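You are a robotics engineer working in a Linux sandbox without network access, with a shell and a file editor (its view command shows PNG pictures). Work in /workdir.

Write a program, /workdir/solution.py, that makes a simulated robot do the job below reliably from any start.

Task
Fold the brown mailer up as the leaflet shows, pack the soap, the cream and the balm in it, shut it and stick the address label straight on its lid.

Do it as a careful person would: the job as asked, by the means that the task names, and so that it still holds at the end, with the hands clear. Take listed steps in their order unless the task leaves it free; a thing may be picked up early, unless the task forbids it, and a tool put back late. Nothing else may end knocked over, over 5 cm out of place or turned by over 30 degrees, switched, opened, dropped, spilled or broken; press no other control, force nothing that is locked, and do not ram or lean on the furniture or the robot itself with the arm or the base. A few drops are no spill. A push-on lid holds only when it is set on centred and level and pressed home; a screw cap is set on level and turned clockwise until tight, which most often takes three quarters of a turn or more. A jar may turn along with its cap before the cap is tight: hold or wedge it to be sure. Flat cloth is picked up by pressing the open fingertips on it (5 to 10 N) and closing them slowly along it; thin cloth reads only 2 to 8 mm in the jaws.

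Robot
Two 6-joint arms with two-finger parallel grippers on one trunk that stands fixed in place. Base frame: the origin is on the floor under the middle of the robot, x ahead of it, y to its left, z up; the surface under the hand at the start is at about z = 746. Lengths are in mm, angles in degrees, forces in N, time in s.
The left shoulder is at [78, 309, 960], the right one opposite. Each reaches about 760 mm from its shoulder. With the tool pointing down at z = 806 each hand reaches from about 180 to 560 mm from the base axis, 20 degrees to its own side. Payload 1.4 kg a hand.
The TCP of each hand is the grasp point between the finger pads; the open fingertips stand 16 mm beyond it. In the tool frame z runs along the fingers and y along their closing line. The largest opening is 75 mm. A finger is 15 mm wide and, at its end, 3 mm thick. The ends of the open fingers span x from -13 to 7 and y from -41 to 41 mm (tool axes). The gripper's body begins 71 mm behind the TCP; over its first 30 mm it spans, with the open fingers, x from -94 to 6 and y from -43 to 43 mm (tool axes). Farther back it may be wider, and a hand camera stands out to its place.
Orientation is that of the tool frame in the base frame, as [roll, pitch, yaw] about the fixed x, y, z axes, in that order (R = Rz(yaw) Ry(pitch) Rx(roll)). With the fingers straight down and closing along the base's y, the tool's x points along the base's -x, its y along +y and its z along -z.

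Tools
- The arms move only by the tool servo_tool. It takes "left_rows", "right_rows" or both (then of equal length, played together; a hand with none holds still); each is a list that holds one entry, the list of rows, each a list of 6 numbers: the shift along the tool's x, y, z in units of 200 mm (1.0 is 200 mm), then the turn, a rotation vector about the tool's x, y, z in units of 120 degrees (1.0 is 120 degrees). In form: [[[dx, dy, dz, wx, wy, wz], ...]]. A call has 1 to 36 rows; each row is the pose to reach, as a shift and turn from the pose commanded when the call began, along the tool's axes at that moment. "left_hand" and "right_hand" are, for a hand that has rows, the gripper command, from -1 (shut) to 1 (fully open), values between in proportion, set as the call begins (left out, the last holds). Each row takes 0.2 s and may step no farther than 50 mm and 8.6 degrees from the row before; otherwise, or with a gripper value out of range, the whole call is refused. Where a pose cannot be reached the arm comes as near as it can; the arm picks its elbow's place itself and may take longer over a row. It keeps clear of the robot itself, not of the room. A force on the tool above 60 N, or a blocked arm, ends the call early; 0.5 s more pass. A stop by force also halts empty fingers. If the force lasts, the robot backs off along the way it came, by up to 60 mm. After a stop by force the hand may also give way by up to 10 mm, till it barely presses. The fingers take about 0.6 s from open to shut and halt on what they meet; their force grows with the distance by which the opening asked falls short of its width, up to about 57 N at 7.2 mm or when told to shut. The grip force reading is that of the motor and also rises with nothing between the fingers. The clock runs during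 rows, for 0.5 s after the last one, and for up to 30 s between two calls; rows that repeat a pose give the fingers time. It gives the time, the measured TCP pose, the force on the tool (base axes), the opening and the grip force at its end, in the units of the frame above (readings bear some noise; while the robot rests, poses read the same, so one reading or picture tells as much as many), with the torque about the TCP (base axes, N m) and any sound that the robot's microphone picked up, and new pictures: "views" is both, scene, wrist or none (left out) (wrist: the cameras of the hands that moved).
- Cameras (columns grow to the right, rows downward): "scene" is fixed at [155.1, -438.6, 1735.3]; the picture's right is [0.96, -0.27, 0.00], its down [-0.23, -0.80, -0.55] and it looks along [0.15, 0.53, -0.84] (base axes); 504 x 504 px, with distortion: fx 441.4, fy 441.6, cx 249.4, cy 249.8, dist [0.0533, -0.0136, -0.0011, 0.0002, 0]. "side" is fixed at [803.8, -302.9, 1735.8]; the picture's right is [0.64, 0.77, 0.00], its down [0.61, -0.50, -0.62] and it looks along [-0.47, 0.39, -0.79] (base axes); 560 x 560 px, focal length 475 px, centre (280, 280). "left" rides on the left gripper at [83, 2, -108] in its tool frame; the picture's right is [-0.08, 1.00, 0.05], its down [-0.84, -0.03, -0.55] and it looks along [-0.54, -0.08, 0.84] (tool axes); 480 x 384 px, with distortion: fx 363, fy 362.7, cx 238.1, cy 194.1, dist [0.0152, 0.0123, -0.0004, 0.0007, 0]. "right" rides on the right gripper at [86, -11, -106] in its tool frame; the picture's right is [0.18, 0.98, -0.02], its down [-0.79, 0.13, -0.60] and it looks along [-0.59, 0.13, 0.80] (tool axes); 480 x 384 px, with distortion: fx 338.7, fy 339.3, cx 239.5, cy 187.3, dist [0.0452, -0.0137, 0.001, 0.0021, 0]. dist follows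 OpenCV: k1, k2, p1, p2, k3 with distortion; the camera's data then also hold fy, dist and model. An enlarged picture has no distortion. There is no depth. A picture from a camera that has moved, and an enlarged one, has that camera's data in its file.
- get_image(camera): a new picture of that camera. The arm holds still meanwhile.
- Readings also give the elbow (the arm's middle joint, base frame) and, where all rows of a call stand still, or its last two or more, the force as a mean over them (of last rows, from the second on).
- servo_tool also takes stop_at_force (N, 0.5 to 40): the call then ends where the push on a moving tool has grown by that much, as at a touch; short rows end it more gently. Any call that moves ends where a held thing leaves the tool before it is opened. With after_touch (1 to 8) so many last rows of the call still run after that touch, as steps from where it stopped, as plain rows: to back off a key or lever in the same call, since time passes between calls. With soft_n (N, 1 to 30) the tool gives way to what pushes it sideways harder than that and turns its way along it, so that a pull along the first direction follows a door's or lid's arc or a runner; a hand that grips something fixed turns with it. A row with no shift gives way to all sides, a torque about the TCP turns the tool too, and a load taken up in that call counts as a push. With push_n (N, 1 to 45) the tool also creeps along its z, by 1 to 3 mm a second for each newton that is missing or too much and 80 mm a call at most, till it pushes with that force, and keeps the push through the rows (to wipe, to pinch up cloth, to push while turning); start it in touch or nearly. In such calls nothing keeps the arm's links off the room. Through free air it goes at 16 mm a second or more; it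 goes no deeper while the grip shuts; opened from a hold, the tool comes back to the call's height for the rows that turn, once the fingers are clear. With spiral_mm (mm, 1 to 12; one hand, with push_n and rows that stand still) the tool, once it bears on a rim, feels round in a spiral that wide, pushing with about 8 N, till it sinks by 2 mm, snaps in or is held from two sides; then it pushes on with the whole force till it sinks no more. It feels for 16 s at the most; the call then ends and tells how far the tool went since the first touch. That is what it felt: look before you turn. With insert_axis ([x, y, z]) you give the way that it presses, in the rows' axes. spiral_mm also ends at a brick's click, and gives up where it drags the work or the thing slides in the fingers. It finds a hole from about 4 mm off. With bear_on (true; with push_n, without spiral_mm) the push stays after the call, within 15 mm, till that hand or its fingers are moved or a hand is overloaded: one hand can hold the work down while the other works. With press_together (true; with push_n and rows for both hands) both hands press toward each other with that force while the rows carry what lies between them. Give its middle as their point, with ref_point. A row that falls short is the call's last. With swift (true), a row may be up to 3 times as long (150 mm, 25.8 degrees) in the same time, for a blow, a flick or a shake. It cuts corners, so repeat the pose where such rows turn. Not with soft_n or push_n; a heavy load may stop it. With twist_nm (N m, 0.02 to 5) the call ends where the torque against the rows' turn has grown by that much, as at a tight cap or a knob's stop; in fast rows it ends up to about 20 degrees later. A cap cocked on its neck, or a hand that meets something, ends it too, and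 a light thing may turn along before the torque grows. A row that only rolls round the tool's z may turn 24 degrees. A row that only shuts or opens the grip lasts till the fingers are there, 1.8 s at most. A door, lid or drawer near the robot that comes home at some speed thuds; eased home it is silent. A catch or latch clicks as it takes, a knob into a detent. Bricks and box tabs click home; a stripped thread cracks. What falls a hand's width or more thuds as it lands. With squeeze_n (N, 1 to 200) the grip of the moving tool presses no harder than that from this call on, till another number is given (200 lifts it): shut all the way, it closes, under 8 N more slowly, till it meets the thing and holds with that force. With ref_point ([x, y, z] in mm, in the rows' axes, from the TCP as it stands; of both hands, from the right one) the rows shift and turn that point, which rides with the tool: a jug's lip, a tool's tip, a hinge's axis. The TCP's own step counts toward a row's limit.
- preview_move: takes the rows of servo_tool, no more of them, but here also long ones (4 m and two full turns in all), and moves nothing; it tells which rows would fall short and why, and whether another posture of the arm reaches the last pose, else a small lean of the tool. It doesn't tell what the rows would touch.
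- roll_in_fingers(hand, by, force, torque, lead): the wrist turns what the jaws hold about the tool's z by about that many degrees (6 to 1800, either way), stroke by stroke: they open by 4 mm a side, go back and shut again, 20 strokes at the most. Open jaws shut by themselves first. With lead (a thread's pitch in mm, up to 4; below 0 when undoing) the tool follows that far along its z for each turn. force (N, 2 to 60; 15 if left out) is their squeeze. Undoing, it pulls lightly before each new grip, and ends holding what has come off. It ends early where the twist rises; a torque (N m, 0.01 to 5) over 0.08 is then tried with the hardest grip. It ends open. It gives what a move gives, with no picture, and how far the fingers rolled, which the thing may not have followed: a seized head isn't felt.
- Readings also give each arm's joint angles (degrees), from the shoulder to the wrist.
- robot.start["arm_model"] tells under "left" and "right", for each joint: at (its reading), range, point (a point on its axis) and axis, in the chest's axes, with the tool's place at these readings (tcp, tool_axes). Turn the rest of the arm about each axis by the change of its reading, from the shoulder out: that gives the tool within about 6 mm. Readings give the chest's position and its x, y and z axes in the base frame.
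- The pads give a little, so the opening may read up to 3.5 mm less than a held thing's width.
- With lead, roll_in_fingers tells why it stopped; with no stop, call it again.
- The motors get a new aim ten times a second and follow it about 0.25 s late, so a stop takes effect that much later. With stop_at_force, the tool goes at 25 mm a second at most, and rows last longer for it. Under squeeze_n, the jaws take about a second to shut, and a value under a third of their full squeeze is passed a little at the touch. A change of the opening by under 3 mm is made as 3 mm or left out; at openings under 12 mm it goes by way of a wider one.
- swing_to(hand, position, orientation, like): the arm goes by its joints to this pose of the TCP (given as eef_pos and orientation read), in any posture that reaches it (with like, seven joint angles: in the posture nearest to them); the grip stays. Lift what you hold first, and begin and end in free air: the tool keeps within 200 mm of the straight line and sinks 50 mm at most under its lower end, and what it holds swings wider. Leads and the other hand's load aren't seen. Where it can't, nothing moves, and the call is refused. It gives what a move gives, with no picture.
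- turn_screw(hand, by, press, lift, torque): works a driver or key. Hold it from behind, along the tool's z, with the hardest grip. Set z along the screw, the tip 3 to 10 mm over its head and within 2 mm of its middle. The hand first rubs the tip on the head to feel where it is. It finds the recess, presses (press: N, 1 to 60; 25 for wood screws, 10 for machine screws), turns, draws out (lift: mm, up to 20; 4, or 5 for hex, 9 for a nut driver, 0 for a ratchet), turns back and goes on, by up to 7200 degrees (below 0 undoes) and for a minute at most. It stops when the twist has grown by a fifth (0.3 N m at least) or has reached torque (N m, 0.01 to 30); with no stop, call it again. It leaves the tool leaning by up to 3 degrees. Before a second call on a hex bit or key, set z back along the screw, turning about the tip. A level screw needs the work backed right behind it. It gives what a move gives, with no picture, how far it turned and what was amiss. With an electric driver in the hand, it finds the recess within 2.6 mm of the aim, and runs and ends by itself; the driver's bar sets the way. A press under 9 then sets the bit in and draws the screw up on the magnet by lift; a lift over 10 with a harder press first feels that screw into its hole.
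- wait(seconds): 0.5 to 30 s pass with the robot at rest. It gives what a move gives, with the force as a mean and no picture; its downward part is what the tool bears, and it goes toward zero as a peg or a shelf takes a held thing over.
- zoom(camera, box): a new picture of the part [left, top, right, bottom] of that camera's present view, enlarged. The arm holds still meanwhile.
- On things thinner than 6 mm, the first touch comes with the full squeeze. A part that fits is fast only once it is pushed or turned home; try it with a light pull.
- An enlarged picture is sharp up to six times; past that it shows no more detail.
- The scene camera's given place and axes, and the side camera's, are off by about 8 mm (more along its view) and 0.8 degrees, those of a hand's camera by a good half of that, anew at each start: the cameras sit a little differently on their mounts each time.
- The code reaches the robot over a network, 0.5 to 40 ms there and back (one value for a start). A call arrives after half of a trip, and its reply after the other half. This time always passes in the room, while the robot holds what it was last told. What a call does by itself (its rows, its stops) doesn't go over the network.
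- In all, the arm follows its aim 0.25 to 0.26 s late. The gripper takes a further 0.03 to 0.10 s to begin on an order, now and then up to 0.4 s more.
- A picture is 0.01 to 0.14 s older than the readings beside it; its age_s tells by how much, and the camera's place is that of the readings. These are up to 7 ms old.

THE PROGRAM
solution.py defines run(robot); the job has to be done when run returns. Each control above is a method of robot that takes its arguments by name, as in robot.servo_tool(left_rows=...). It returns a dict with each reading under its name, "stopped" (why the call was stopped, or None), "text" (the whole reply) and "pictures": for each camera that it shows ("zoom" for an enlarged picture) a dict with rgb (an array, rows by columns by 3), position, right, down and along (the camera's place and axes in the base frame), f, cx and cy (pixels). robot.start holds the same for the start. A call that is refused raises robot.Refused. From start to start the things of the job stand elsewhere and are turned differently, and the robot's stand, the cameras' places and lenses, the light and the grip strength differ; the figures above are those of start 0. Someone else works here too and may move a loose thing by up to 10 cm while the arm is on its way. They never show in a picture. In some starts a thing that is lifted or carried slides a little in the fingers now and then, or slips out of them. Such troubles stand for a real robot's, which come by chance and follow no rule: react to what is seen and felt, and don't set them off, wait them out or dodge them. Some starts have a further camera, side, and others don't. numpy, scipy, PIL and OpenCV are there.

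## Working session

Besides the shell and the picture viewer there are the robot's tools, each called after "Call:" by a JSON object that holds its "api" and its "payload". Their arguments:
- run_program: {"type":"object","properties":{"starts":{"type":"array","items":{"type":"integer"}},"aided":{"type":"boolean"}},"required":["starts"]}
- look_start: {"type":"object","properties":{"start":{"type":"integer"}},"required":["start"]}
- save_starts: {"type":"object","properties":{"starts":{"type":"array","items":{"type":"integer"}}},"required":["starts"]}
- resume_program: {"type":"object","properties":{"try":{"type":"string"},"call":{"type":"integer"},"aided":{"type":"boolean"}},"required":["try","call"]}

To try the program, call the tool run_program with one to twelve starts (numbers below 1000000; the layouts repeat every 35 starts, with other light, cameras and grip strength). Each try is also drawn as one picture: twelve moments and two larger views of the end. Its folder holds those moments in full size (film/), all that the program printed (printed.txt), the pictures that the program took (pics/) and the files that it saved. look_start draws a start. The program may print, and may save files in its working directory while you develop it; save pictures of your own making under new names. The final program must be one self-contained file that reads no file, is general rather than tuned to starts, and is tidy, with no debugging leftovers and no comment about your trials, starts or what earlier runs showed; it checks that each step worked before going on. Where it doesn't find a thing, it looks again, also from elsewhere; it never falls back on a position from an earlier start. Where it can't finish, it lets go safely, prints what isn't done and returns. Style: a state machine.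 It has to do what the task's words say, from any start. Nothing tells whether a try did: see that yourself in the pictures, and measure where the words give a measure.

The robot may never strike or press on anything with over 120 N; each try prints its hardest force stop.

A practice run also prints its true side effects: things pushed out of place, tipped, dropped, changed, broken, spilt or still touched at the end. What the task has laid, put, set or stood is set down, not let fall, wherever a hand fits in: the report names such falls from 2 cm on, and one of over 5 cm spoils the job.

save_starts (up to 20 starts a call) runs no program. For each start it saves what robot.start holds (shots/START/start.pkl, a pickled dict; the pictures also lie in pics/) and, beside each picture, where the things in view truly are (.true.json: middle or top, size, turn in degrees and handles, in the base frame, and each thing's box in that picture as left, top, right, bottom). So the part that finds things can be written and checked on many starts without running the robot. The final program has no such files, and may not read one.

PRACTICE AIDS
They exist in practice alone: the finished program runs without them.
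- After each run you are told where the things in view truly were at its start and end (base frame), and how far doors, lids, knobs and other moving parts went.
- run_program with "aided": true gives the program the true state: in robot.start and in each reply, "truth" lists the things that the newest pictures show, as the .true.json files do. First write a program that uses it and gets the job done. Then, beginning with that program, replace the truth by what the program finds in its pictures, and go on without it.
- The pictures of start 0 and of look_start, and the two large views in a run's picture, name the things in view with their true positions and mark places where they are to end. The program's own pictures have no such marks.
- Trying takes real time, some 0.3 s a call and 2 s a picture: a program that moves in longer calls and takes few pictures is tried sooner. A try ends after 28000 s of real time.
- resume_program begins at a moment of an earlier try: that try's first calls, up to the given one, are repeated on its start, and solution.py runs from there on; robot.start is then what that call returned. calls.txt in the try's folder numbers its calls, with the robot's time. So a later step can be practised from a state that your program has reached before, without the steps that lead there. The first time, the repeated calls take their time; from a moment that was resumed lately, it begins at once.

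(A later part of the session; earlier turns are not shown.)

```bash
cd /workdir && awk '/CHECKPOINT back/{f=1} f' runs/099_start237/notes.txt | sed 's/ [0-9]*s\]//; s/^\[//; s/TRUE //; s/CHECKPOINT//; s/\[ */[/g; s/  */ /g; s/ \]/]/g' | cut -c1-170 | sed -n '1,50p' | grep -v " back [0-9]* N"; grep -n "front" runs/099_start237/notes.txt | head -5 | cut -c1-150
```

```text
273 == back 
273 folding place [0.5 400. -35.]
273 hold right 0 -188 40 -30/10/150 0.32 lead 11.76 across -137.45
276 plan left ['90/88/-162', '81/77/180', '74/66/180', '69/55/180', '65/44/180', '64/33/180', '60/11/180'] [0.6 0.5 0.4 0.3 0.2 0.3 0.3]
278 back l at [16.9 40.3 46.8] err [-1.5 2.3 6.1] F [8.7 -2.1 6.] w 0.00 Rback ear=-3 back=137
290 back l at [96.7 60.2 130.6] err [1.4 0.2 -0.1] F [6.2 1.1 -1.5] w 0.00 Lback ear=-9 Rback ear=-9 back=87 box[399, -42, 748] yaw2 tilt0
294 look [-0.3 -0.6 -0.1] 84%/3 back 86(99) LbackE -9(58) RbackE -9(24) 2s
294 folding place [0.5 400. -35.]
294 == front 
294 choose left (-1, 20, 20, -36) [0. 0.1 0.]
297 front l at [-26.6 -23.4 13.3] err [-22.8 12.6 -22.8] F [-6.9 2.7 0.9] w 26.20 box[423, -41, 748] yaw-4 tilt0 front=74
298 front 10 N 179 l at [-26.9 -21.3 8.8] err [-23.1 14.7 -27.3] F [-1.9 -1.4 4.4] w 26.20 
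299 front 4 N 176 l at [-26.1 -21.3 9.8] err [-22.2 14.7 -26.3] F [-0.5 -2. -1.1] w 26.20 
300 front 4 N 177 l at [-26.3 -21.3 9.5] err [-22.5 14.7 -26.6] F [-2.2 0.4 -0.4] w 26.20 
301 front 4 N 177 l at [-26.3 -21.3 9.5] err [-22.5 14.7 -26.6] F [-2.4 0.3 -0.6] w 26.20 
302 front 4 N 177 l at [-26.3 -21.3 9.5] err [-22.5 14.7 -26.6] F [-2.2 0.3 -0.8] w 26.20 
303 front 4 N 177 l at [-26.3 -21.3 9.5] err [-22.5 14.7 -26.6] F [-2.5 0.3 -0.5] w 26.20 
304 front 4 N 177 l at [-26.3 -21.3 9.5] err [-22.5 14.7 -26.6] F [-2.2 0.3 -0.4] w 26.20 
305 front 4 N 177 l at [-26.3 -21.3 9.5] err [-22.5 14.7 -26.6] F [-2.4 0.2 -0.4] w 26.20 
306 front 4 N 177 l at [-26.3 -21.3 9.5] err [-22.5 14.7 -26.6] F [-2.2 -0. -0.2] w 26.20 
307 front 4 N 177 l at [-26.3 -21.3 9.5] err [-22.5 14.7 -26.6] F [-2.5 0.4 -0.4] w 26.20 
309 front l at [-63.2 -35.6 84.5] err [0.8 0.4 0.2] F [-1.6 4.3 -0.6] w 25.80 front=41
313 look [23.1 1.5 -5.9] 84%/3 front 40(33) LfrontE 1(43) RfrontE 1(13) 3s
313 choose left (-1, 20, 20, -36) [0. 0. 0.]
316 front l at [-25.5 -26.4 14.9] err [-21.6 9.6 -21.2] F [-2.1 -2.6 -0.2] w 26.20 box[447, -45, 748] yaw-10 tilt0 front=74
317 front 10 N 179 l at [-27.1 -23.7 8.6] err [-23.2 12.3 -27.5] F [-3.4 -0.2 5.9] w 26.20 front=72
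318 front 4 N 175 l at [-26.3 -23.5 10.] err [-22.4 12.5 -26.1] F [-0.2 -5. -0.3] w 26.20 
319 front 4 N 176 l at [-26.4 -23.3 9.5] err [-22.5 12.7 -26.6] F [-2.1 0.1 0.3] w 26.20 
320 front 4 N 176 l at [-26.4 -23.3 9.5] err [-22.5 12.7 -26.6] F [-1.8 0.1 0.1] w 26.20 
321 front 4 N 176 l at [-26.4 -23.3 9.5] err [-22.5 12.7 -26.6] F [-2.3 0. -0.1] w 26.20 
322 front 4 N 176 l at [-26.4 -23.3 9.5] err [-22.5 12.7 -26.6] F [-2. -0.2 0.] w 26.20 
323 front 4 N 176 l at [-26.4 -23.3 9.5] err [-22.5 12.7 -26.6] F [-1.8 0. -0.1] w 26.20 
324 front 4 N 176 l at [-26.4 -23.3 9.5] err [-22.5 12.7 -26.6] F [-2.1 -0.2 0.2] w 26.20 
325 front 4 N 176 l at [-26.4 -23.3 9.5] err [-22.5 12.7 -26.6] F [-2. -0.1 -0.1] w 26.20 
326 front 4 N 176 l at [-26.4 -23.3 9.5] err [-22.5 12.7 -26.6] F [-1.7 0. -0.2] w 26.20 
328 front l at [-64. -35.8 84.8] err [0. 0.2 0.4] F [2. -1.1 -2.4] w 25.80 front=42
332 look [21.5 -3.8 -5.3] 63%/3 UNSOUND front 33(10) Ltop -8(4) Linner 14(4) LfrontE 6(13) LbackE -14(14) RfrontE 6(15) WRONG RfrontE 6/1 WRONG LfrontE 6/0 OFF [-3.1 0.8 
332 choose left (-1, 20, 20, -36) [0. 0. 0.]
335 front l at [-27. -26. 12.2] err [-23.2 10. -23.9] F [-8.8 5.5 2.4] w 26.50 box[466, -51, 748] yaw-15 tilt0 front=74
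336 front 10 N 180 l at [-28.2 -24.6 8.4] err [-24.4 11.4 -27.7] F [-5.6 4.3 6.4] w 26.20 
137:[244 354s] swung l at [-48.1 195.2  86.5] err [-0.3 -1.8  2.7] F [ 4.   2.9 -0.2] w 2.00 TRUE Lfront ear=-3 Router=2 box[376, -33, 800] yaw2 tilt6
139:[254 375s] released l at [  6.3 245.7  99.4] err [-0.2  0.6 -0.1] F [-0.3 -1.7 -2.9] w 30.30 TRUE Linner=1 Louter=2 Ltop=12 box[397, -33, 767] yaw
140:[258 379s] look [-5.   9.6 -0.6] 84%/3  bottom 21(99) Ltop 15(2) RfrontE 11(2) WRONG RfrontE 11/1  2s
145:[265 402s] raised l at [53.6 78.7 88.2] err [ 2.7  0.7 -7. ] F [ 6.   1.1 -2.3] w 0.00 TRUE Llid wing=2 Louter=1 Router=1 back=106 box[408, -36, 7
146:[269 412s] let go l at [129.2  78.5  60.5] err [ 0.4  0.5 -0.8] F [-1.5 -1.  -0.5] w 0.00 TRUE Lfront ear=0 back=55 box[400, -42, 748] yaw2 tilt0
```

```bash
cd /workdir && for r in runs/089_start* runs/09[389]_start*; do echo -n "${r#runs/???_start} "; awk '/CHECKPOINT back/{f=1} /CHECKPOINT ear/{f=0} f' $r/notes.txt | grep -E "hold right|choose|look" | sed 's/^\[[0-9]* [0-9]*s\]//; s/TRUE //; s/CHECKPOINT//; s/\[ */[/g; s/  */ /g; s/ \]/]/g; s/choose left//; s/) \[.*/)/; s/[0-9]*%.*//; s/hold right 0 -188 40//; s/ [0-9.]* lead.*//; s/look//' | cut -c1-70 | head -5 | tr '\n' ' '; echo; done
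```

```text
196  hold right -30/20/150 0.21   [0.3 -0.2 -0.]    (-1, 14, 20, -36)   [0.6 -0.2 0.]  
197  hold right -40/10/140 0.55   [-5.8 -1.5 1.2]    (-1, 20, 20, -22)   [21.7 9.4 -5.5]    (-1, 20, 20, -36) 
198  hold right -40/10/140 0.21   [-0.3 -0.4 -0.1]    (-1, 20, 20, -22)   [0.2 -0. 0.]  
199 
200  hold right -40/10/140 0.27   [-0.2 -0.4 -0.]    (-1, 14, 20, -36)   [0.6 0.5 -0.1]  
201  hold right -30/10/150 0.32   [-0.4 0.5 -0.1]    (-1, 20, 20, -36)   [0.3 -0.1 -0.]  
202  hold right -30/20/150 0.21   [0.5 -0.7 -0.1]    (-1, 20, 20, -36)   [-0. -0.4 -0.]  
203 
204  hold right -40/20/140 0.00   [-0.4 -0.8 -0.1]    (-1, 20, 20, -36)   [-0.2 -0. -0.1]  
205 
206  hold right -20/30/160 0.57   [-0.1 0.4 0.1]    (-1, 20, 20, -36)   [0.4 -0. 0.]  
207  hold right -40/20/140 0.18   [-0.6 -0.9 -0.2]    (-1, 20, 20, -36)   [0.3 -0. -0.]  
208  hold right -20/10/160 0.74   [-1.5 -0.7 0.2]    (-1, 20, 20, -36)   [6.3 2.1 -1.7]  
209 
210  hold right -80/30/100 0.28   [-0.1 -0.4 0.1]    (-1, 20, 20, -36)   [0.2 0.3 -0.]  
211  hold right -40/20/140 0.06   [-0.4 -0.3 0.]    (-1, 20, 20, -36)   [12.7 3.8 -3.3]    (-1, 20, 20, -36) 
212  hold right -40/20/140 0.00   [-0.6 -0.1 -0.1]    (-1, 20, 20, -36)   [0.4 0.4 0.1]  
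213 
214  hold right -40/10/140 0.25   [-0.3 0.4 -0.2]    (-1, 20, 20, -22)   [3.7 0.9 -0.9]  
215  hold right -30/10/150 0.44   [-0.1 0.3 -0.]    (-1, 20, 20, -36)   [0.2 -0.6 0.]  
216  hold right -30/10/150 0.35   [-0.3 -0.1 -0.1]    (-1, 20, 20, -36)   [0.5 -0.1 -0.]  
217  hold right -20/20/160 0.60   [-0.3 1.1 -0.1]    (-1, 8, 0, -36)  FAILURE the left hand has no room for its move ['state_front', 'set_f   [-0.1 -0.7 -0.1]  
218  hold right -30/20/150 0.37   [0.1 -0.1 -0.]    (-1, 20, 20, -36)   [0.4 -0.4 -0.1]  
219  hold right -20/20/160 0.59   [0.1 -0.1 -0.1]    (-1, 14, 20, -36)   [0.3 -0.3 -0.2]  
220   -30/10/150   [-0.3 -1.1 -0.]    (-1, 20, 20, -36)   [0.5 0.4 0.1]  
221   -60/20/120   [-0.3 -0.4 -0.1]    (-1, 20, 20, -36)   [0.3 -0.1 -0.1]  
222   -180/0/140   [-0.3 -0.3 -0.]    (-1, 20, 0, 22)   [-0.2 -0.2 -0.1]  
223   -10/10/170   [-0.2 -0.8 0.]    (-1, 20, 20, -36)   [0.1 0.2 -0.]  
224   -40/20/140   [-0.3 -0.3 -0.1]    (-1, 20, 20, -36)   [0.3 0. -0.]  
225   -40/10/140   [-0.3 -0. -0.]    (-1, 20, 20, -22)   [0.1 -0.1 -0.1]  
226   -30/20/150   [-0. 0.4 -0.2]    (-1, 20, 20, -36)   [0.9 -0.2 -0.]  
227   -40/20/140   [-0.6 -0.7 -0.1]    (-1, 20, 20, -36)   [1.5 0.1 -0.3]  
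228   -40/20/140   [-1.2 -0.1 -0.1]    (-1, 20, 20, -36)   [4.1 1.2 -0.9]  
229   -30/10/150   [-7.5 -0.2 1.]    (-1, 20, 20, -36)   [12. 1.8 -3.6]  
230   -70/30/110   [-0. -0.2 0.]    (-1, 20, 20, -36)   [1.4 0. -0.4]  
231   -30/20/150   [-0.6 0.3 -0.1]    (-1, 20, 20, -36)   [0.3 -0. -0.1]  
206   -30/20/150   [0.1 0.3 0.1]    (-1, 20, 20, -36)   [-0.1 -0.2 -0.1]  
210   -70/30/110   [-0.3 -0.1 -0.1]    (-1, 20, 20, -36)   [0.3 0.4 -0.]  
221   -40/10/140   [-0.1 -0.2 -0.1]    (-1, 20, 20, -36)   [0.1 -0.2 -0.]  
225   -40/10/140   [-0.4 -0.1 -0.]    (-1, 20, 20, -22)   [-23.8 2.3 6.]    (-1, 20, 20, -22) 
229   -30/20/150   [-35. 0.8 4.6]    [3.4 0.5 0.7]    [-0.1 0.1 0.]    [-0.1 -0.1 0.1]  
230   -70/30/110   [0.2 -0.1 -0.2]    (-1, 20, 20, -36)   [0.9 -0.1 -0.2]  
232   -180/0/140   [-0.7 0.5 0.]    (-1, 20, 20, -22)   [0.2 -0.1 -0.1]  
233   -40/10/140   [-4.6 -1.8 0.5]    (-1, 20, 20, -22)   [17.3 4.8 -4.5]    (-1, 20, 20, -36) 
234   -40/20/140   [0.1 0.2 -0.1]    (-1, 20, 20, -36)   [3.8 0.4 -1.]  
235   -70/20/110   [-0.3 -0.7 -0.]    (-1, 20, 20, -36)   [0.7 0.1 -0.1]  
236   -40/10/140   [-0.3 -0.5 -0.]    (-1, 20, 20, -22)   [0.1 -0.2 0.]  
237   -30/10/150   [-0.3 -0.6 -0.1]    (-1, 20, 20, -36)   [23.1 1.5 -5.9]    (-1, 20, 20, -36) awk: fatal: cannot open file `runs/089_start199/notes.txt' for reading: No such file or directory
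awk: fatal: cannot open file `runs/089_start203/notes.txt' for reading: No such file or directory
awk: fatal: cannot open file `runs/089_start205/notes.txt' for reading: No such file or directory
```

```bash
cd /workdir && cat src/d_plan.py
```

```text
from c_rig import *  # DEV


# ---------------------------------------------------------------- room to move

def hand_spheres(opening):
    """Spheres (x, y, z, radius) in tool axes that fill the gripper and its camera."""
    spheres = []
    for z in (14.5, 11.5, 8.5, 5.5, 2, -2, -7, -13, -21, -31, -42, -53):
        r = np.interp(z, FINGER_Z, FINGER_HALF) / 2
        back = np.interp(z, (-53, -46, -33, 16), (-95, -73, -53, -6))
        for x in np.linspace(6.5 - r, back + 1.3 * r, 2 + int((6.5 - back) / (8 + 2 * r))):
            spheres += [(x, s * (opening / 2 + r), z, r + 0.5) for s in (1, -1)]
    reach = max(39, opening / 2 + 24) - 11
    spheres += [(x, y, -74, 14) for x in np.linspace(-4, -85, 4) for y in np.linspace(-reach, reach, 4)]
    spheres += [(-44, 0, z, 30) for z in (-105, -135)] + [(-80, 0, -98, 17), (84, 0, -120, 21)]
    spheres += [(x, 0, -120, 9) for x in (-5, 15, 35, 55)]
    return np.array(spheres, float)


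LINK_BLEND = np.array([np.eye(5)[i] * (1 - s) + np.eye(5)[i + 1] * s for i in (0, 1) for s in np.arange(0, 1, 0.2)]
                      + list(np.eye(5)[2:]))
LINK_RADII = vec(48, 38, 38, 38, 48, 52, 42, 38, 38, 38, 44, 40, 48)


def body_spheres(arm, poses, opening=0.0, loaded=False):
    """Centres (pose, sphere, 3) and radii of the whole arm at these tool poses, and its joints' margins."""
    poses = np.asarray(poses)
    q, joints = arm.posture(poses)
    hand = np.vstack([hand_spheres(opening), *arm.load * loaded])
    centres = hand[:, :3] @ np.swapaxes(poses[..., :3, :3], -1, -2) + poses[..., None, :3, 3]
    return np.concatenate([centres, LINK_BLEND @ joints], -2), np.r_[hand[:, 3], LINK_RADII], arm.chain.margin(q)


Block = namedtuple("Block", "place half")


def box_distance(points, place, half):
    d = np.abs(apply(inv(place), points)) - half
    return np.linalg.norm(np.maximum(d, 0), axis=-1) + np.minimum(d.max(-1), 0)


def plate_gap(arm, q, opening, push=np.zeros(3)):
    """Room left before the robot would refuse these postures as too near its own mounting plate."""
    tools = arm.chain.links(q + arm.lead(q, push))[0]
    hand = hand_spheres(opening)
    hand = np.vstack([hand[hand[:, 3] > 6], (-44, 0, -175, 38)])
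    centres = hand[:, :3] @ np.swapaxes(tools[..., :3, :3], -1, -2) + tools[..., None, :3, 3]
    plate = frame(p=arm.chain.points[0] * vec(1, 0, 1) - 80 * EZ)
    return (box_distance(centres, plate, vec(126, 430, 36)) - hand[:, 3]).min(-1)


def sphere_gap(a, ra, b, rb):
    """Least gap between two sets of spheres; leading axes broadcast."""
    a, b = a.astype(np.float32), b.astype(np.float32)
    d = a @ np.swapaxes(-2 * b, -1, -2)
    d += (a * a).sum(-1)[..., :, None]
    d += (b * b).sum(-1)[..., None, :]
    np.sqrt(np.maximum(d, 0, out=d), out=d)
    d -= (ra[:, None] + rb).astype(np.float32)
    return d.min((-1, -2))


def card_distance(points, place, angles, skip=()):
    """Distance of points from the mailer's panels."""
    best = np.full(points.shape[:-1], 90.0)
    for name, t in folded(angles).items():
        if name not in skip:
            p = apply(inv(place @ t), points)
            above = np.maximum(np.abs(p[..., 2] - MID) - MID, 0)
            near = above < best
            beside = PANELS[name].outside(p[near][:, :2])
            best[near] = np.minimum(best[near], np.where(above[near] > 0, np.hypot(above[near], np.maximum(beside, 0)),
                                                         np.maximum(beside, -6)))
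    return best


# How far (mm) a degree of each joint moves the hand.
LEVER = vec(8, 8, 7, 4.5, 3.5, 2)


def joint_line(a, b):
    return np.linspace(a, b, 2 + int(np.linalg.norm((b - a) * LEVER) / 7))[1:]


def search_way(start, goal, free):
    """Corners of a free way in joint space, found by growing a tree from each end."""
    random = np.random.default_rng(0)
    trees = [[(start, None)], [(goal, None)]]

    def grow(tree, aim):
        i = int(np.argmin([np.linalg.norm((aim - q) * LEVER) for q, _ in tree]))
        line = joint_line(tree[i][0], aim)
        count = 0
        for first in range(0, len(line), 12):
            if count == first:
                count += int(np.cumprod(free(line[first:first + 12])).sum())
        if count > 2 or count == len(line):
            tree.append((line[-1 if count == len(line) else count - 2], i))
        return count == len(line)

    def branch(tree, i):
        return [] if i is None else [tree[i][0]] + branch(tree, tree[i][1])

    for turn in range(1500):
        near, far = trees[turn % 2], trees[1 - turn % 2]
        aim = near[random.integers(len(near))][0] + random.normal(size=6) * random.choice((20, 50, 110)) / LEVER
        if grow(near, aim) and grow(far, aim):
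            way = branch(trees[0], -1)[::-1] + branch(trees[1], -1)[1:]
            short = [0]
            while short[-1] < len(way) - 1:
                short.append(next(k for k in range(len(way) - 1, short[-1], -1)
                                  if k == short[-1] + 1 or free(joint_line(way[short[-1]], way[k])).all()))
            return [way[k] for k in short]
    return None


def leaning(heading, tilt, spin):
    """Tool axes with the wrist leant by tilt toward heading and the camera toward about spin (degrees)."""
    return rot(rot(EZ, heading) @ EY, tilt) @ rot(EZ, spin + 180) @ DOWN


def all_leanings():
    turns = []
    for tilt in range(0, 101, 11):
        count = max(1, round(32 * math.sin(math.radians(tilt))))
        turns += [leaning(360 * i / count, tilt, spin) for i in range(count) for spin in range(0, 360, 18)]
    return np.array(turns)


LEANINGS = all_leanings()
STANCES = np.array([leaning(spin, tilt, spin) for spin in range(0, 360, 10) for tilt in range(-30, 31, 10)])


def poses_at(points, turns, spot=TIP):
    """Tool poses with these axes that bring the tool's spot to the points."""
    poses = np.tile(np.eye(4), (len(turns), 1, 1))
    poses[:, :3, :3], poses[:, :3, 3] = turns, points - turns @ spot
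    return poses


def turn_between(a, b):
    """Angles (degrees) between each of the axes a and each of the axes b."""
    return np.degrees(np.arccos(np.clip((a.reshape(-1, 9) @ b.reshape(-1, 9).T - 1) / 2, -1, 1)))
```

```bash
cd /workdir && cat tools/calls.py; cat > tools/hf.py <<'EOF'
"""holder during set_front"""
import sys; sys.path.insert(0,'/workdir/tools')
from logs import load
import re,glob,os,numpy as np
for r in sorted(glob.glob('/workdir/runs/'+sys.argv[1])):
    try: N=open(r+'/notes.txt').read()
    except: continue
    m=re.search(r'\[(\d+) \d+s\] == front',N) or re.search(r'\[(\d+) \d+s\][^\n]*CHECKPOINT front',N)
    if not m: continue
    n=int(m[1]); L={e['n']:e for e in load(os.path.basename(r))}
    k=int(re.search(r'\[(\d+) \d+s\] front l at',N)[1])
    a=[L[i]['reply'] for i in range(k-2,k+1) if 'right_eef_pos' in L[i]['reply']]
    d=np.array(a[-1]['right_eef_pos'])-a[0]['right_eef_pos']; o=(np.array(a[-1]['right_orientation'])-a[0]['right_orientation']+180)%360-180
    lk=re.search(r'look (\[[^\]]*\])',N[N.index('] front l at'):])[1]
    print(r[-3:],'F',a[0]['right_contact_force'],'T',a[0]['right_torque'],'->',a[-1]['right_torque'][2],'d',d.round(1),o.round(1),re.sub(' +',' ',lk))
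EOF
python3 tools/hf.py '09[89]*'
```

```text
"""calls.py RUN first last hand: tip, goal, opening, force per call"""
import sys; sys.path.insert(0,'/workdir/tools')
from data import *
L=load(sys.argv[1]); a,b=int(sys.argv[2]),int(sys.argv[3]); P=[e for e in L if e['n']>=a][0]['place']
for e in L:
    DEV['truth']=e['reply'].get('truth'); t=tr()
    if a<=e['n']<=b and 'left_eef_pos' in e['reply']:
        print(e['n'],e['tool'][:5],*['%s at %s goal %s w %.1f g %.0f F %s %s'%(h[0],apply(inv(P)@e['pose'][h],TIP).round().astype(int),apply(inv(P)@e['goal'][h],TIP).round().astype(int),e['q'][h][2],e['reply'][h+'_grip_force'],np.round(e['reply'][h+'_contact_force']).astype(int),lean_of(inv(P)@e['pose'][h])) for h in sys.argv[4:]],t[5:],e['reply'].get('heard',''),(e['reply']['stopped'] or '')[:70])
220 F [2.0, 0.8, 35.7] T [-0.25, -0.17, 0.14] -> 0.09 d [0.1 0.  0. ] [0. 0. 0.] [0.5 0.4 0.1]
221 F [0.0, -3.1, 37.7] T [-0.02, -0.4, 0.09] -> 0.07 d [ 0.1  0.1 -0.1] [0. 0. 0.] [ 0.3 -0.1 -0.1]
222 F [2.1, 0.7, 36.2] T [-0.24, 0.1, 0.02] -> 0.05 d [ 0.   0.  -0.1] [0. 0. 0.] [-0.2 -0.2 -0.1]
223 F [2.9, -0.1, 34.0] T [-0.1, -0.13, 0.07] -> -0.04 d [ 0.1  0.  -0.1] [0. 0. 0.] [ 0.1 0.2 -0. ]
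224 F [1.9, 0.0, 32.7] T [-0.27, 0.1, 0.09] -> 0.07 d [ 0.1  0.  -0.1] [0. 0. 0.] [ 0.3 0. -0. ]
225 F [0.7, -0.1, 36.6] T [-0.4, -0.08, 0.13] -> -0.01 d [ 0.1  0.  -0.1] [0.  0.1 0. ] [ 0.1 -0.1 -0.1]
226 F [4.1, 1.4, 35.0] T [-0.24, 0.08, 0.06] -> -0.06 d [ 0.1  0.1 -0.1] [ 0.   0.  -0.1] [ 0.9 -0.2 -0. ]
227 F [4.9, 0.7, 34.2] T [-0.24, 0.09, 0.17] -> -0.01 d [ 0.1  0.3 -0.1] [ 0.1 -0.1 -0.4] [ 1.5 0.1 -0.3]
228 F [2.4, 0.0, 34.0] T [-0.07, -0.07, 0.19] -> -0.12 d [ 0.4  0.7 -0.1] [ 0.1 -0.4 -0.9] [ 4.1 1.2 -0.9]
229 F [2.0, -1.2, 32.4] T [0.14, -0.21, 0.12] -> -0.22 d [0.8 2.8 0.1] [-0.2 -0.4 -3.1] [12. 1.8 -3.6]
230 F [0.2, 0.4, 35.2] T [-0.14, -0.07, 0.19] -> 0.06 d [ 0.2  0.1 -0.1] [ 0.1 -0.1 -0.4] [ 1.4 0. -0.4]
231 F [2.9, -0.1, 31.7] T [-0.23, 0.02, 0.17] -> 0.11 d [ 0.1  0.  -0.1] [0. 0. 0.] [ 0.3 -0. -0.1]
206 F [3.0, -0.2, 33.4] T [-0.13, 0.0, 0.02] -> 0.15 d [0.1 0.1 0. ] [ 0.   0.  -0.1] [-0.1 -0.2 -0.1]
210 F [1.4, 0.0, 35.0] T [-0.14, -0.04, 0.18] -> 0.16 d [0.1 0.  0. ] [ 0.   0.  -0.1] [ 0.3 0.4 -0. ]
221 F [-0.2, -1.0, 36.1] T [-0.04, -0.43, 0.1] -> 0.06 d [ 0.1  0.  -0.1] [0. 0. 0.] [ 0.1 -0.2 -0. ]
225 F [1.2, -0.7, 36.4] T [-0.38, -0.1, 0.13] -> -0.03 d [ 0.2  0.  -0.1] [ 0.1  0.  -0.2] [-23.8 2.3 6. ]
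230 F [2.6, -0.7, 34.6] T [-0.16, -0.04, 0.16] -> 0.04 d [ 0.2  0.1 -0.1] [ 0.   0.  -0.2] [ 0.9 -0.1 -0.2]
232 F [0.2, 0.7, 37.1] T [-0.2, -0.1, 0.16] -> 0.03 d [0.1 0.1 0. ] [0. 0. 0.] [ 0.2 -0.1 -0.1]
233 F [1.1, 0.8, 35.3] T [-0.14, -0.18, 0.13] -> -0.43 d [1.9 2.8 0. ] [ 0.  -0.5 -4.1] [17.3 4.8 -4.5]
234 F [0.4, -0.7, 34.0] T [-0.17, -0.12, 0.08] -> -0.12 d [ 0.3  1.2 -0.1] [ 0.1 -0.2 -0.9] [ 3.8 0.4 -1. ]
235 F [2.5, -0.2, 35.0] T [-0.15, -0.13, 0.16] -> 0.18 d [ 0.1  0.1 -0.1] [ 0.   0.  -0.1] [ 0.7 0.1 -0.1]
236 F [2.4, 1.6, 35.5] T [-0.41, 0.0, 0.14] -> 0.11 d [0.1 0.1 0. ] [0. 0. 0.] [ 0.1 -0.2 0. ]
237 F [1.6, -0.2, 36.3] T [-0.28, -0.12, 0.07] -> -0.26 d [ 1.9  2.8 -0.2] [-0.1  0.  -2.9] [23.1 1.5 -5.9]
```

```bash
cd /workdir && export OMP_NUM_THREADS=1 && cat > tools/cal2.py <<'EOF'
"""calibration offline with a given share threshold; prints dark/tint shares"""
import sys; sys.path.insert(0,'/workdir/tools')
from data import *
import cv2
fc=G['fit_camera']; last={}
def spy(view,pose,angles,sigma,spreads,only=None):
    seen,info,good,share=fc(view,pose,angles,sigma,spreads,only)
    index,lift,across,found,weight=match_edges(view,seen,angles,1.2)
    places,_,faces=cut_edges(angles); px=view.project(places[index]+lift[:,None]*faces[index],seen)
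    ok=(np.abs(((px-found)*across).sum(1))<1.2)&(weight>0.1); dark=lift==0
    last.update(s='%d/%d,%d/%d'%(ok[dark].sum(),dark.sum(),ok[~dark].sum(),(~dark).sum()),px=px,ok=ok,dark=dark,view=view)
    return seen,info,good+int(sys.argv[2]),share+float(sys.argv[1])
G['fit_camera']=spy; ims=[]
for run in sys.argv[3:]:
    L=load(run); job=job_of(run,0); out=[]
    for h in HANDS:
        es=[e for e in pics(L) if h in e['reply']['pictures'] and e['place'] is not None and e['n']<62][:13]
        job.place=es[0]['place']; arm=job.arms[h]; views=[]; sh=[]
        for e in es:
            if np.abs(gap(e['place'],job.place)).max()>1e-3: continue
            c,v=view_of(job,e)
            if arm.tip[2]>200 and views: continue
            views.append(v)
            if len(views) in (3,8): arm.trace_fingers(views)
            ok=job.sight_blank(h,v,len(arm.sights)<5)
            sh.append(last['s']+('' if ok else 'X'))
            if ok: mis=arm.calibrate()
            im=v.rgb.copy()
            for p,o,d in zip(last['px'],last['ok'],last['dark']): cv2.circle(im,tuple(int(x) for x in p.round()),1,((0,255,0) if d else (0,0,255)) if o else (255,0,0),-1)
            ims.append(im)
        print(run[-3:],h[0],' '.join(sh),'| n',len(arm.sights),'misfit',mis.round(1))
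        print('   ',arm.errors.round(1))
sheet([ims[i] for i in (1,5,9,12,18,21)],3,'/workdir/view/a.png')
EOF
python3 tools/cal2.py 0.3 25 099_start237; python3 tools/cal2.py 0 0 099_start236 | grep misfit;  python3 tools/cal2.py 0 0 099_start237
```

```text
237 l 45/52,115/183 36/37,87/178 45/46,89/145 45/48,119/158 44/58,82/156 25/28,61/132 65/74,76/173 46/47,64/132 16/26,90/158 21/21,71/152 31/32,36/97 | n 11 misfit [0.8 0.1 0.9 0.9 3.  0.4 1.8 1.2 3.2 4.4 1.3]
    [ -0.2   1.6  -0.   -2.8  -1.8   1.7  -0.1  -0.   -0.5  -0.6  -0.6  -0.1   0.5   0.3   0.3   0.2 -10.5  10.7   9.3  -0.6  -1.1   0.1   0.5  -0.7  -2.9  -0.1   0.8   0.2]
237 r 36/37,87/153 30/33,60/153 28/32,86/134 41/42,94/117 46/48,51/127 14/14,55/76 36/39,68/132 18/24,51/143 38/38,72/124 16/17,81/137 23/30,19/80 16/16,94/132 29/29,43/80 | n 13 misfit [ 0.5  9.   1.7  0.2  7.1  0.4  2.8 26.5  0.8  9.4 10.   0.8  0.2]
    [-0.2  1.6 -0.7  1.  -0.5  4.8 -0.3 -0.5 -0.4 -0.2 -0.8  0.1  0.7  0.3  0.2  0.2 -4.  12.6  8.4  0.1 -0.7 -0.2 -0.7  1.  -1.7 -0.4  0.2  0.3]
236 l 28/29,144/158 16/17,135/147 27/29,104/118 44/45,109/110 25/26,124/142 13/13,87/92 30/30,116/128 28/29,119/137 27/32,43/63 16/17,116/129 12/12,58/67 9/11,120/125 | n 12 misfit [0.7 0.3 0.5 0.7 0.1 0.3 0.1 0.7 0.4 0.5 0.6 0.1]
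236 r 37/37,140/161 39/44,173/191 38/38,122/135 46/47,121/134 67/68,94/110 19/21,84/98 71/72,129/165 22/22,125/129 31/33,106/112 62/65,131/142 31/31,96/106 28/30,131/140 65/65,22/27 | n 13 misfit [1.  0.3 0.5 0.4 0.3 0.5 3.1 0.5 0.3 0.2 0.4 0.4 0.9]
237 l 45/52,115/183 36/37,87/178X 44/45,83/142 45/48,119/157 44/58,82/156X 25/28,61/132X 65/74,76/173X 46/47,64/132X 16/26,90/158X 21/21,70/152X 31/32,37/97X | n 3 misfit [0.7 0.9 0.2]
    [ -0.6   0.7  -0.2  -2.4  -1.9   1.1  -0.2   0.2  -0.7  -0.3  -0.5  -0.1   0.5   0.2   0.2   0.2 -15.2   6.4   6.1  -0.1  -0.8   0.4   0.5  -0.2  -1.8   0.1   0.8   0.1]
237 r 36/37,87/153 30/33,60/153X 29/30,86/114 41/42,95/117 46/48,51/128X 14/14,56/75 36/39,68/132X 18/24,53/143X 38/38,72/125 16/17,81/137 23/30,19/81X 16/16,95/132 29/29,43/80 | n 8 misfit [0.6 0.6 0.3 0.2 0.7 8.2 0.2 0.2]
    [-0.2  0.9 -0.4  1.2 -0.6  4.8 -0.2  0.  -0.5 -0.5 -0.9  0.   0.7  0.3  0.2  0.2 -3.8 12.   4.6  0.1 -0.7 -0.2 -0.6  0.8 -1.3 -0.4  0.1  0.3]
```

View /workdir/view/a.png

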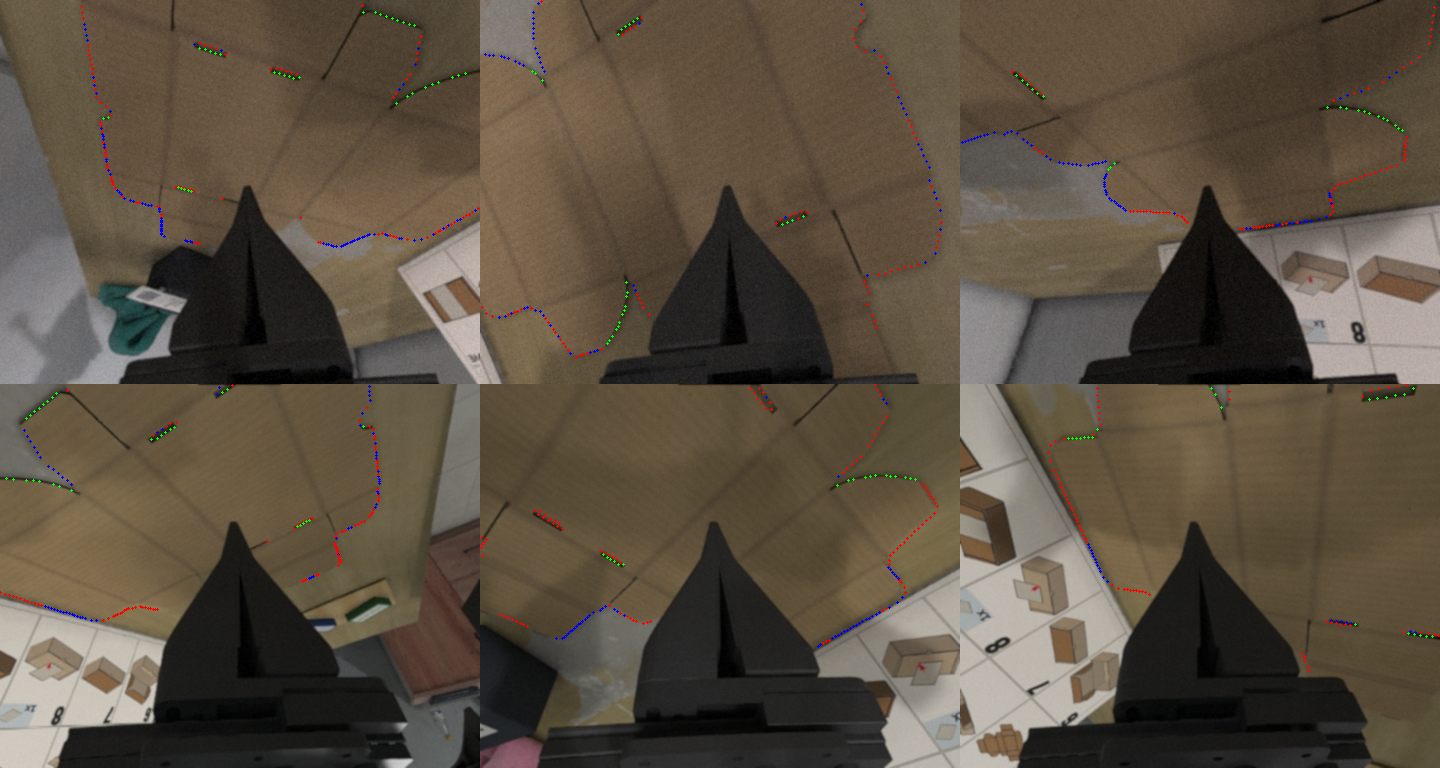

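```bash
cd /workdir && export OMP_NUM_THREADS=1 && grep -n "fit_camera\|match_edges\|profiles(" src/*.py | cut -c1-170; cat > tools/crease.py <<'EOF'
import sys; sys.path.insert(0,'/workdir/tools')
from data import *
import cv2
np.set_printoptions(linewidth=220)
C={'front':((-56.5,-85),(-56.5,85)),'back':((56.5,-85),(56.5,85)),'lid':((119.4,-80),(119.4,80)),'tuck':((227.8,-75),(227.8,75))}
for s in (1,-1):
    C['outer%d'%s]=((-12,s*98.3),(12,s*98.3)); C['top%d'%s]=((-48,s*164.75),(48,s*164.75)); C['wing%d'%s]=((128,s*86.7),(214,s*86.7)); C['bear%d'%s]=((64,s*95),(112,s*95)); C['fear%d'%s]=((-112,s*95),(-64,s*95))
R={k:[] for k in C}; offs=np.arange(-9,9.1,0.5)
for run in sys.argv[1:]:
    L=load(run); job=job_of(run,1)
    for h in HANDS:
        for q,slack,place,seen,root in job.arms[h].sights:
            es=[e for e in pics(L) if h in e['reply']['pictures'] and np.abs(e['q'][h][0]-q).max()<1e-6]
            if not es: continue
            c,v=view_of(job,es[0])
            for k,(a,b) in C.items():
                pts=np.c_[np.linspace(a,b,60),np.full(60,3.0)]; n=EX if a[0]==b[0] else EY
                px=v.project(pts[:,None]+offs[:,None]*n,seen); ok=(sample(v.free,px)>0.99).all(1)
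                if ok.sum()<25: continue
                p=sample(v.layers[...,0],px)[ok].mean(0); p-=np.linspace(p[:3].mean(),p[-3:].mean(),len(p))
                d=seen[:3,3]-pts[ok].mean(0); R[k].append((d@n/d[2],p))
for k,r in R.items():
    t=np.array([x[0] for x in r]); P=np.array([x[1] for x in r]); W=np.maximum(-P-0.3*(-P).max(1,keepdims=True),0); c=(W*offs).sum(1)/W.sum(1)
    fit=np.polyfit(t,c,1); print(k,len(r),'depth %.3f'%np.median(P.min(1)),'slope,off',fit.round(2),'mad %.2f'%np.median(np.abs(c-np.polyval(fit,t))),(100*np.median(P,0))[::2].round().astype(int))
EOF
python3 tools/crease.py 099_start236 099_start234 099_start233 099_start232
```

```text
src/b_card.py:216:def profiles(layers, free, px, across, reach):
src/b_card.py:235:def match_edges(view, pose, angles, spread, only=None):
src/b_card.py:261:    offsets, values, free = profiles(view.layers, view.free, px, across, np.ceil(2.5 * spread + margin))
src/b_card.py:303:def fit_camera(view, pose, angles, sigma, spreads, only=None):
src/b_card.py:306:        index, lift, across, found, weight = match_edges(view, nudge(pose, x), angles, spread, only)
src/e_survey.py:130:            seen, _, good, share = fit_camera(view, inv(place) @ view.pose, {}, [25, 25, 15, 1, 1, 2],
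src/e_survey.py:159:        seen, info, good, share = fit_camera(view, pose, {}, [30, 30, 30, 5, 5, 5], [8, 6, 4, 3, 2, 1.5, 1.2])
src/g_sight.py:105:        offsets, values, free = profiles(white, view.free, px, across, np.ceil(2.5 * spread + 3))
front 55 depth -0.105 slope,off [-0.   0.4] mad 0.24 [  0   0   0   0  -1  -3  -5  -7  -9 -10 -10  -8  -6  -4  -3  -1   0   0   0]
back 93 depth -0.105 slope,off [-0.2 -0.3] mad 0.20 [  0   0   0   0  -2  -4  -6  -8 -10 -10  -9  -7  -5  -3  -1   0   0   0   0]
lid 88 depth -0.100 slope,off [-0.1 -0.8] mad 0.16 [  0   0   0  -1  -2  -4  -7  -9 -10  -9  -7  -5  -4  -2   0   0   0   0   0]
tuck 55 depth -0.090 slope,off [-0.2 -0.7] mad 0.14 [ 0  0  0 -1 -2 -4 -6 -8 -9 -9 -8 -6 -4 -3 -1  0  0  0  0]
outer1 39 depth -0.103 slope,off [ 0.1 -0.4] mad 0.20 [ -1   0   1   0  -2  -5  -8  -9 -10 -10  -9  -6  -5  -4  -3  -2  -1   0   0]
top1 31 depth -0.096 slope,off [0.2 0.5] mad 0.14 [  1  -1  -3  -5  -6  -7  -8  -8  -7  -6  -6  -6  -8 -10  -8  -5  -3  -1   1]
wing1 53 depth -0.109 slope,off [0.1 0.1] mad 0.20 [  0   0  -1  -2  -4  -5  -6  -8  -9 -11 -10  -9  -7  -4  -1   0   1   0   0]
bear1 56 depth -0.099 slope,off [0.2 0.1] mad 0.19 [  0  -1  -1  -1  -1  -3  -5  -7  -9 -10  -8  -6  -5  -4  -3  -2  -1   0   0]
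fear1 25 depth -0.112 slope,off [0.1 0.4] mad 0.30 [  0   0  -1  -2  -4  -5  -7  -8  -9 -11 -10  -9  -8  -6  -4  -2  -1   0   0]
outer-1 56 depth -0.118 slope,off [ 0.  -0.1] mad 0.13 [  0   0   0  -1  -3  -5  -7  -8  -9 -11 -12  -9  -7  -3   0   1   1   0   0]
top-1 48 depth -0.091 slope,off [ 0.2 -0.3] mad 0.12 [ 0  0 -2 -4 -6 -8 -9 -8 -7 -6 -7 -7 -8 -7 -6 -4 -3 -1  1]
wing-1 63 depth -0.107 slope,off [-0.  -0.1] mad 0.12 [  0   0  -1  -1  -2  -3  -5  -7  -9 -11  -9  -7  -4  -1  -1   0  -1   0   0]
bear-1 71 depth -0.101 slope,off [0.1 0.5] mad 0.12 [  0   0   0   0   0  -1  -3  -5  -8 -10  -9  -7  -5  -4  -3  -2  -1   0   0]
fear-1 37 depth -0.118 slope,off [0.2 0.3] mad 0.24 [  0   0   0  -1  -2  -4  -5  -6  -7 -10 -12  -9  -6  -3   0   1   1   0   0]
```

```bash
cd /workdir && export OMP_NUM_THREADS=1 && python3 tools/cal.py 099_start236 099_start234 099_start233 099_start229 098_start222 > /tmp/cal_old.txt; cat > /tmp/e.py <<'EOF'
import sys; sys.path.insert(0,'/workdir/tools')
from ed import *
sub('b_card','''EDGE_OWNER = np.concatenate([[n] * len(p.places) for n, p in PANELS.items()])
''','''EDGE_OWNER = np.concatenate([[n] * len(p.places) for n, p in PANELS.items()])
# Points along the creases of the flat blank, each with the direction across it.
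CREASES = np.array([(vec(x, y, THICK), EX) for x in (-56.1, 56.2, 118.6, 227.1) for y in range(-72, 73, 12)]
                   + [(vec(x, s * (WING_AT if x > LID_AT else EAR_AT), THICK), EY) for s in (1, -1)
                      for x in (*range(-106, -69, 12), *range(70, 107, 12), *range(134, 210, 12))])
''')
sub('b_card','''def crowded(angles, points):''','''def match_creases(view, pose, spread):
    """Look for the flat blank's creases, which show as soft dark bands whatever the table's colour."""
    places, normals = np.moveaxis(CREASES, 1, 0)
    offsets, along = np.arange(-24, 24.1, 0.5), np.cross(EZ, normals)
    px = view.project(np.array([(places + k * along)[:, None] + offsets[:, None] * normals[:, None] for k in range(-5, 6)]), pose)
    light = ndimage.gaussian_filter1d(sample(view.layers[..., 0], px).mean(0), 3, axis=1)
    free = ndimage.minimum_filter1d((sample(view.free, px) > 0.99).all(0), 29, axis=1, mode="constant")
    before, after = (np.maximum(np.roll(light, k, 1) - light, 0) for k in (10, -10))
    across = unit((view.project(places + along, pose) - view.project(places, pose))[:, ::-1] * vec(1, -1) + 1e-9)
    reach = spread / (np.abs(((view.project(places + normals, pose) - view.project(places, pose)) * across).sum(1)) + 1e-6)
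    score = np.sqrt(before * after) / 0.05 * free * (before + after < 0.35) * (np.abs(offsets) < 2.5 * reach[:, None] + 1)
    offset, height = peaks(offsets, score, reach[:, None])
    use = free[:, len(offsets) // 2]
    return places[use], across[use], view.project(places + offset[:, None] * normals, pose)[use], np.clip(height - 0.4, 0, 1)[use]


def crowded(angles, points):''')
s=open('/workdir/src/b_card.py').read()
i=s.index('def fit_camera')
s=s[:i]+'''def fit_camera(view, pose, sigma, spreads):
    """The camera's pose in the flat blank's frame, its information matrix, and how many and what share of the features agree."""
    kinds = []

    def measure(x, spread):
        *edges, dark = match_edges(view, nudge(pose, x), spread)
        creases = match_creases(view, nudge(pose, x), spread)
        points, across, found, weight = (np.concatenate(pair) for pair in zip(edges, creases))
        kinds[:] = ["dark" if d else "tint" for d in dark] + ["crease"] * len(creases[0])
        return (lambda y: ((view.project(points, nudge(pose, y)) - found) * across).sum(1)), weight

    x, info, r, weight = refine(np.zeros(6), sigma, measure, spreads)
    good = (np.abs(r) < 1.2) & (weight > 0.1)
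    # On a table of the card's own colour only the creases and the dark cut faces can agree.
    plain = min(good[mask].sum() / (mask.sum() + 4) for mask in (np.isin(kinds, [kind]) for kind in ("dark", "crease")))
    return nudge(pose, x), info, int(good.sum()), max(plain, good.sum() / max(len(r), 1))
'''
open('/workdir/src/b_card.py','w').write(s)
sub('b_card','''def match_edges(view, pose, angles, spread, only=None):
    """Look for the mailer's cut edges near where they should show.

    Returns the edge points used, how far off their panel's middle plane each is taken,
    the search directions, the found pixels and a weight for each.
    """
    places, normals, faces = cut_edges(angles)''','''def match_edges(view, pose, spread):
    """Look for the flat blank's cut edges near where they should show.

    Returns the edge points used, the search directions, the found pixels, their weights,
    and which edges show their dark cut face.
    """
    places, normals, faces = cut_edges({})''')
sub('b_card','''    side = np.sign((faces * sight).sum(1))
''','')
sub('b_card','''    lift = np.where(dark, 0, side * MID)
    px = view.project(places + lift[:, None] * faces, pose)
    use = (sample(view.free, px) > 0.99) & in_sight(angles, places, EDGE_OWNER, pose[:3, 3])
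    use &= ~crowded(angles, places + 2.6 * normals)
    if only is not None:
        use &= np.isin(EDGE_OWNER, only)
    index = np.flatnonzero(use)
    if not len(index):
        return index, lift[index], across[index], px[index], lift[index]
    px, across, width, dark = px[index], across[index], width[index], dark[index]
''','''    points = places + np.where(dark, 0, MID)[:, None] * faces
    px = view.project(points, pose)
    use = (sample(view.free, px) > 0.99) & ~crowded({}, places + 2.6 * normals)
    points, px, across, width, dark = points[use], px[use], across[use], width[use], dark[use]
    if not use.any():
        return points, across, px, width, dark
''')
sub('b_card','''    return index, lift[index], across, px + offset[:, None] * across, weight
''','''    return points, across, px + offset[:, None] * across, weight, dark
''')
sub('e_survey','''fit_camera(view, inv(place) @ view.pose, {}, [25, 25, 15, 1, 1, 2],
                                              [6, 4, 3, 2, 1.5, 1.2])''','''fit_camera(view, inv(place) @ view.pose, [25, 25, 15, 1, 1, 2], [6, 4, 3, 2, 1.5, 1.2])''')
sub('e_survey','fit_camera(view, pose, {}, [30','fit_camera(view, pose, [30')
EOF
python3 /tmp/e.py; cat /tmp/cal_old.txt; echo; python3 tools/cal.py 099_start236 099_start234 099_start233 099_start229 098_start222 099_start237
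```

```text
236 l 92 92 90 99 89 95 92 89 74 90 89 | n 11 misfit 0.5 0.8
236 r 89 90 92 92 90 87 84 97 96 92 93 94 95 | n 13 misfit 0.4 3.1
234 l 89 92 83 98 98 87 94 94 88 93 90 | n 11 misfit 0.9 3.1
234 r 81 92 76 93 91 83 95 89 87 92 95 70 89 | n 13 misfit 0.7 20.6
233 l 96 95 92 97 95 96 94 88 91 99 93 99 96 | n 13 misfit 0.8 5.0
233 r 95 94 95 94 98 93 87 93 97 | n 9 misfit 0.3 1.1
229 l 79 82 93 86 90 78 92 89 91 88 67 | n 10 misfit 0.5 1.4
229 r 74 90 78 96 82 58 81 81 72 79 77 78 72 | n 12 misfit 0.7 6.9
222 l 98 95 96 97 91 89 96 97 95 98 98 | n 11 misfit 0.6 47.7
222 r 98 95 96 95 94 96 97 99 96 98 94 96 99 | n 13 misfit 0.6 1.4

236 l 93 95 92 98 93 93 94 90 87 91 91 | n 11 misfit 0.7 1.1
236 r 92 92 94 94 92 88 92 97 95 90 92 95 89 | n 13 misfit 0.6 4.9
234 l 91 94 82 99 98 88 94 96 89 88 92 | n 11 misfit 0.9 4.3
234 r 86 92 80 93 93 85 95 91 89 92 94 76 87 | n 13 misfit 0.8 22.7
233 l 96 96 92 97 97 97 95 91 91 98 92 98 94 | n 13 misfit 0.7 6.4
233 r 97 95 95 96 97 94 87 94 95 | n 9 misfit 0.5 0.9
229 l 88 90 95 88 92 81 95 89 94 90 77 | n 11 misfit 0.6 2.1
229 r 80 92 82 98 87 66 87 82 78 80 79 79 83 | n 13 misfit 0.8 7.9
222 l 99 96 97 97 95 90 96 97 97 97 99 | n 11 misfit 0.5 61.9
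222 r 98 95 97 97 95 93 97 99 97 96 96 97 99 | n 13 misfit 0.5 1.4
237 l 81 88 88 87 86 72 88 83 67 83 | n 10 misfit 0.4 0.7
237 r 89 82 86 89 91 84 91 60 90 56 82 81 86 | n 11 misfit 0.4 1.2
```

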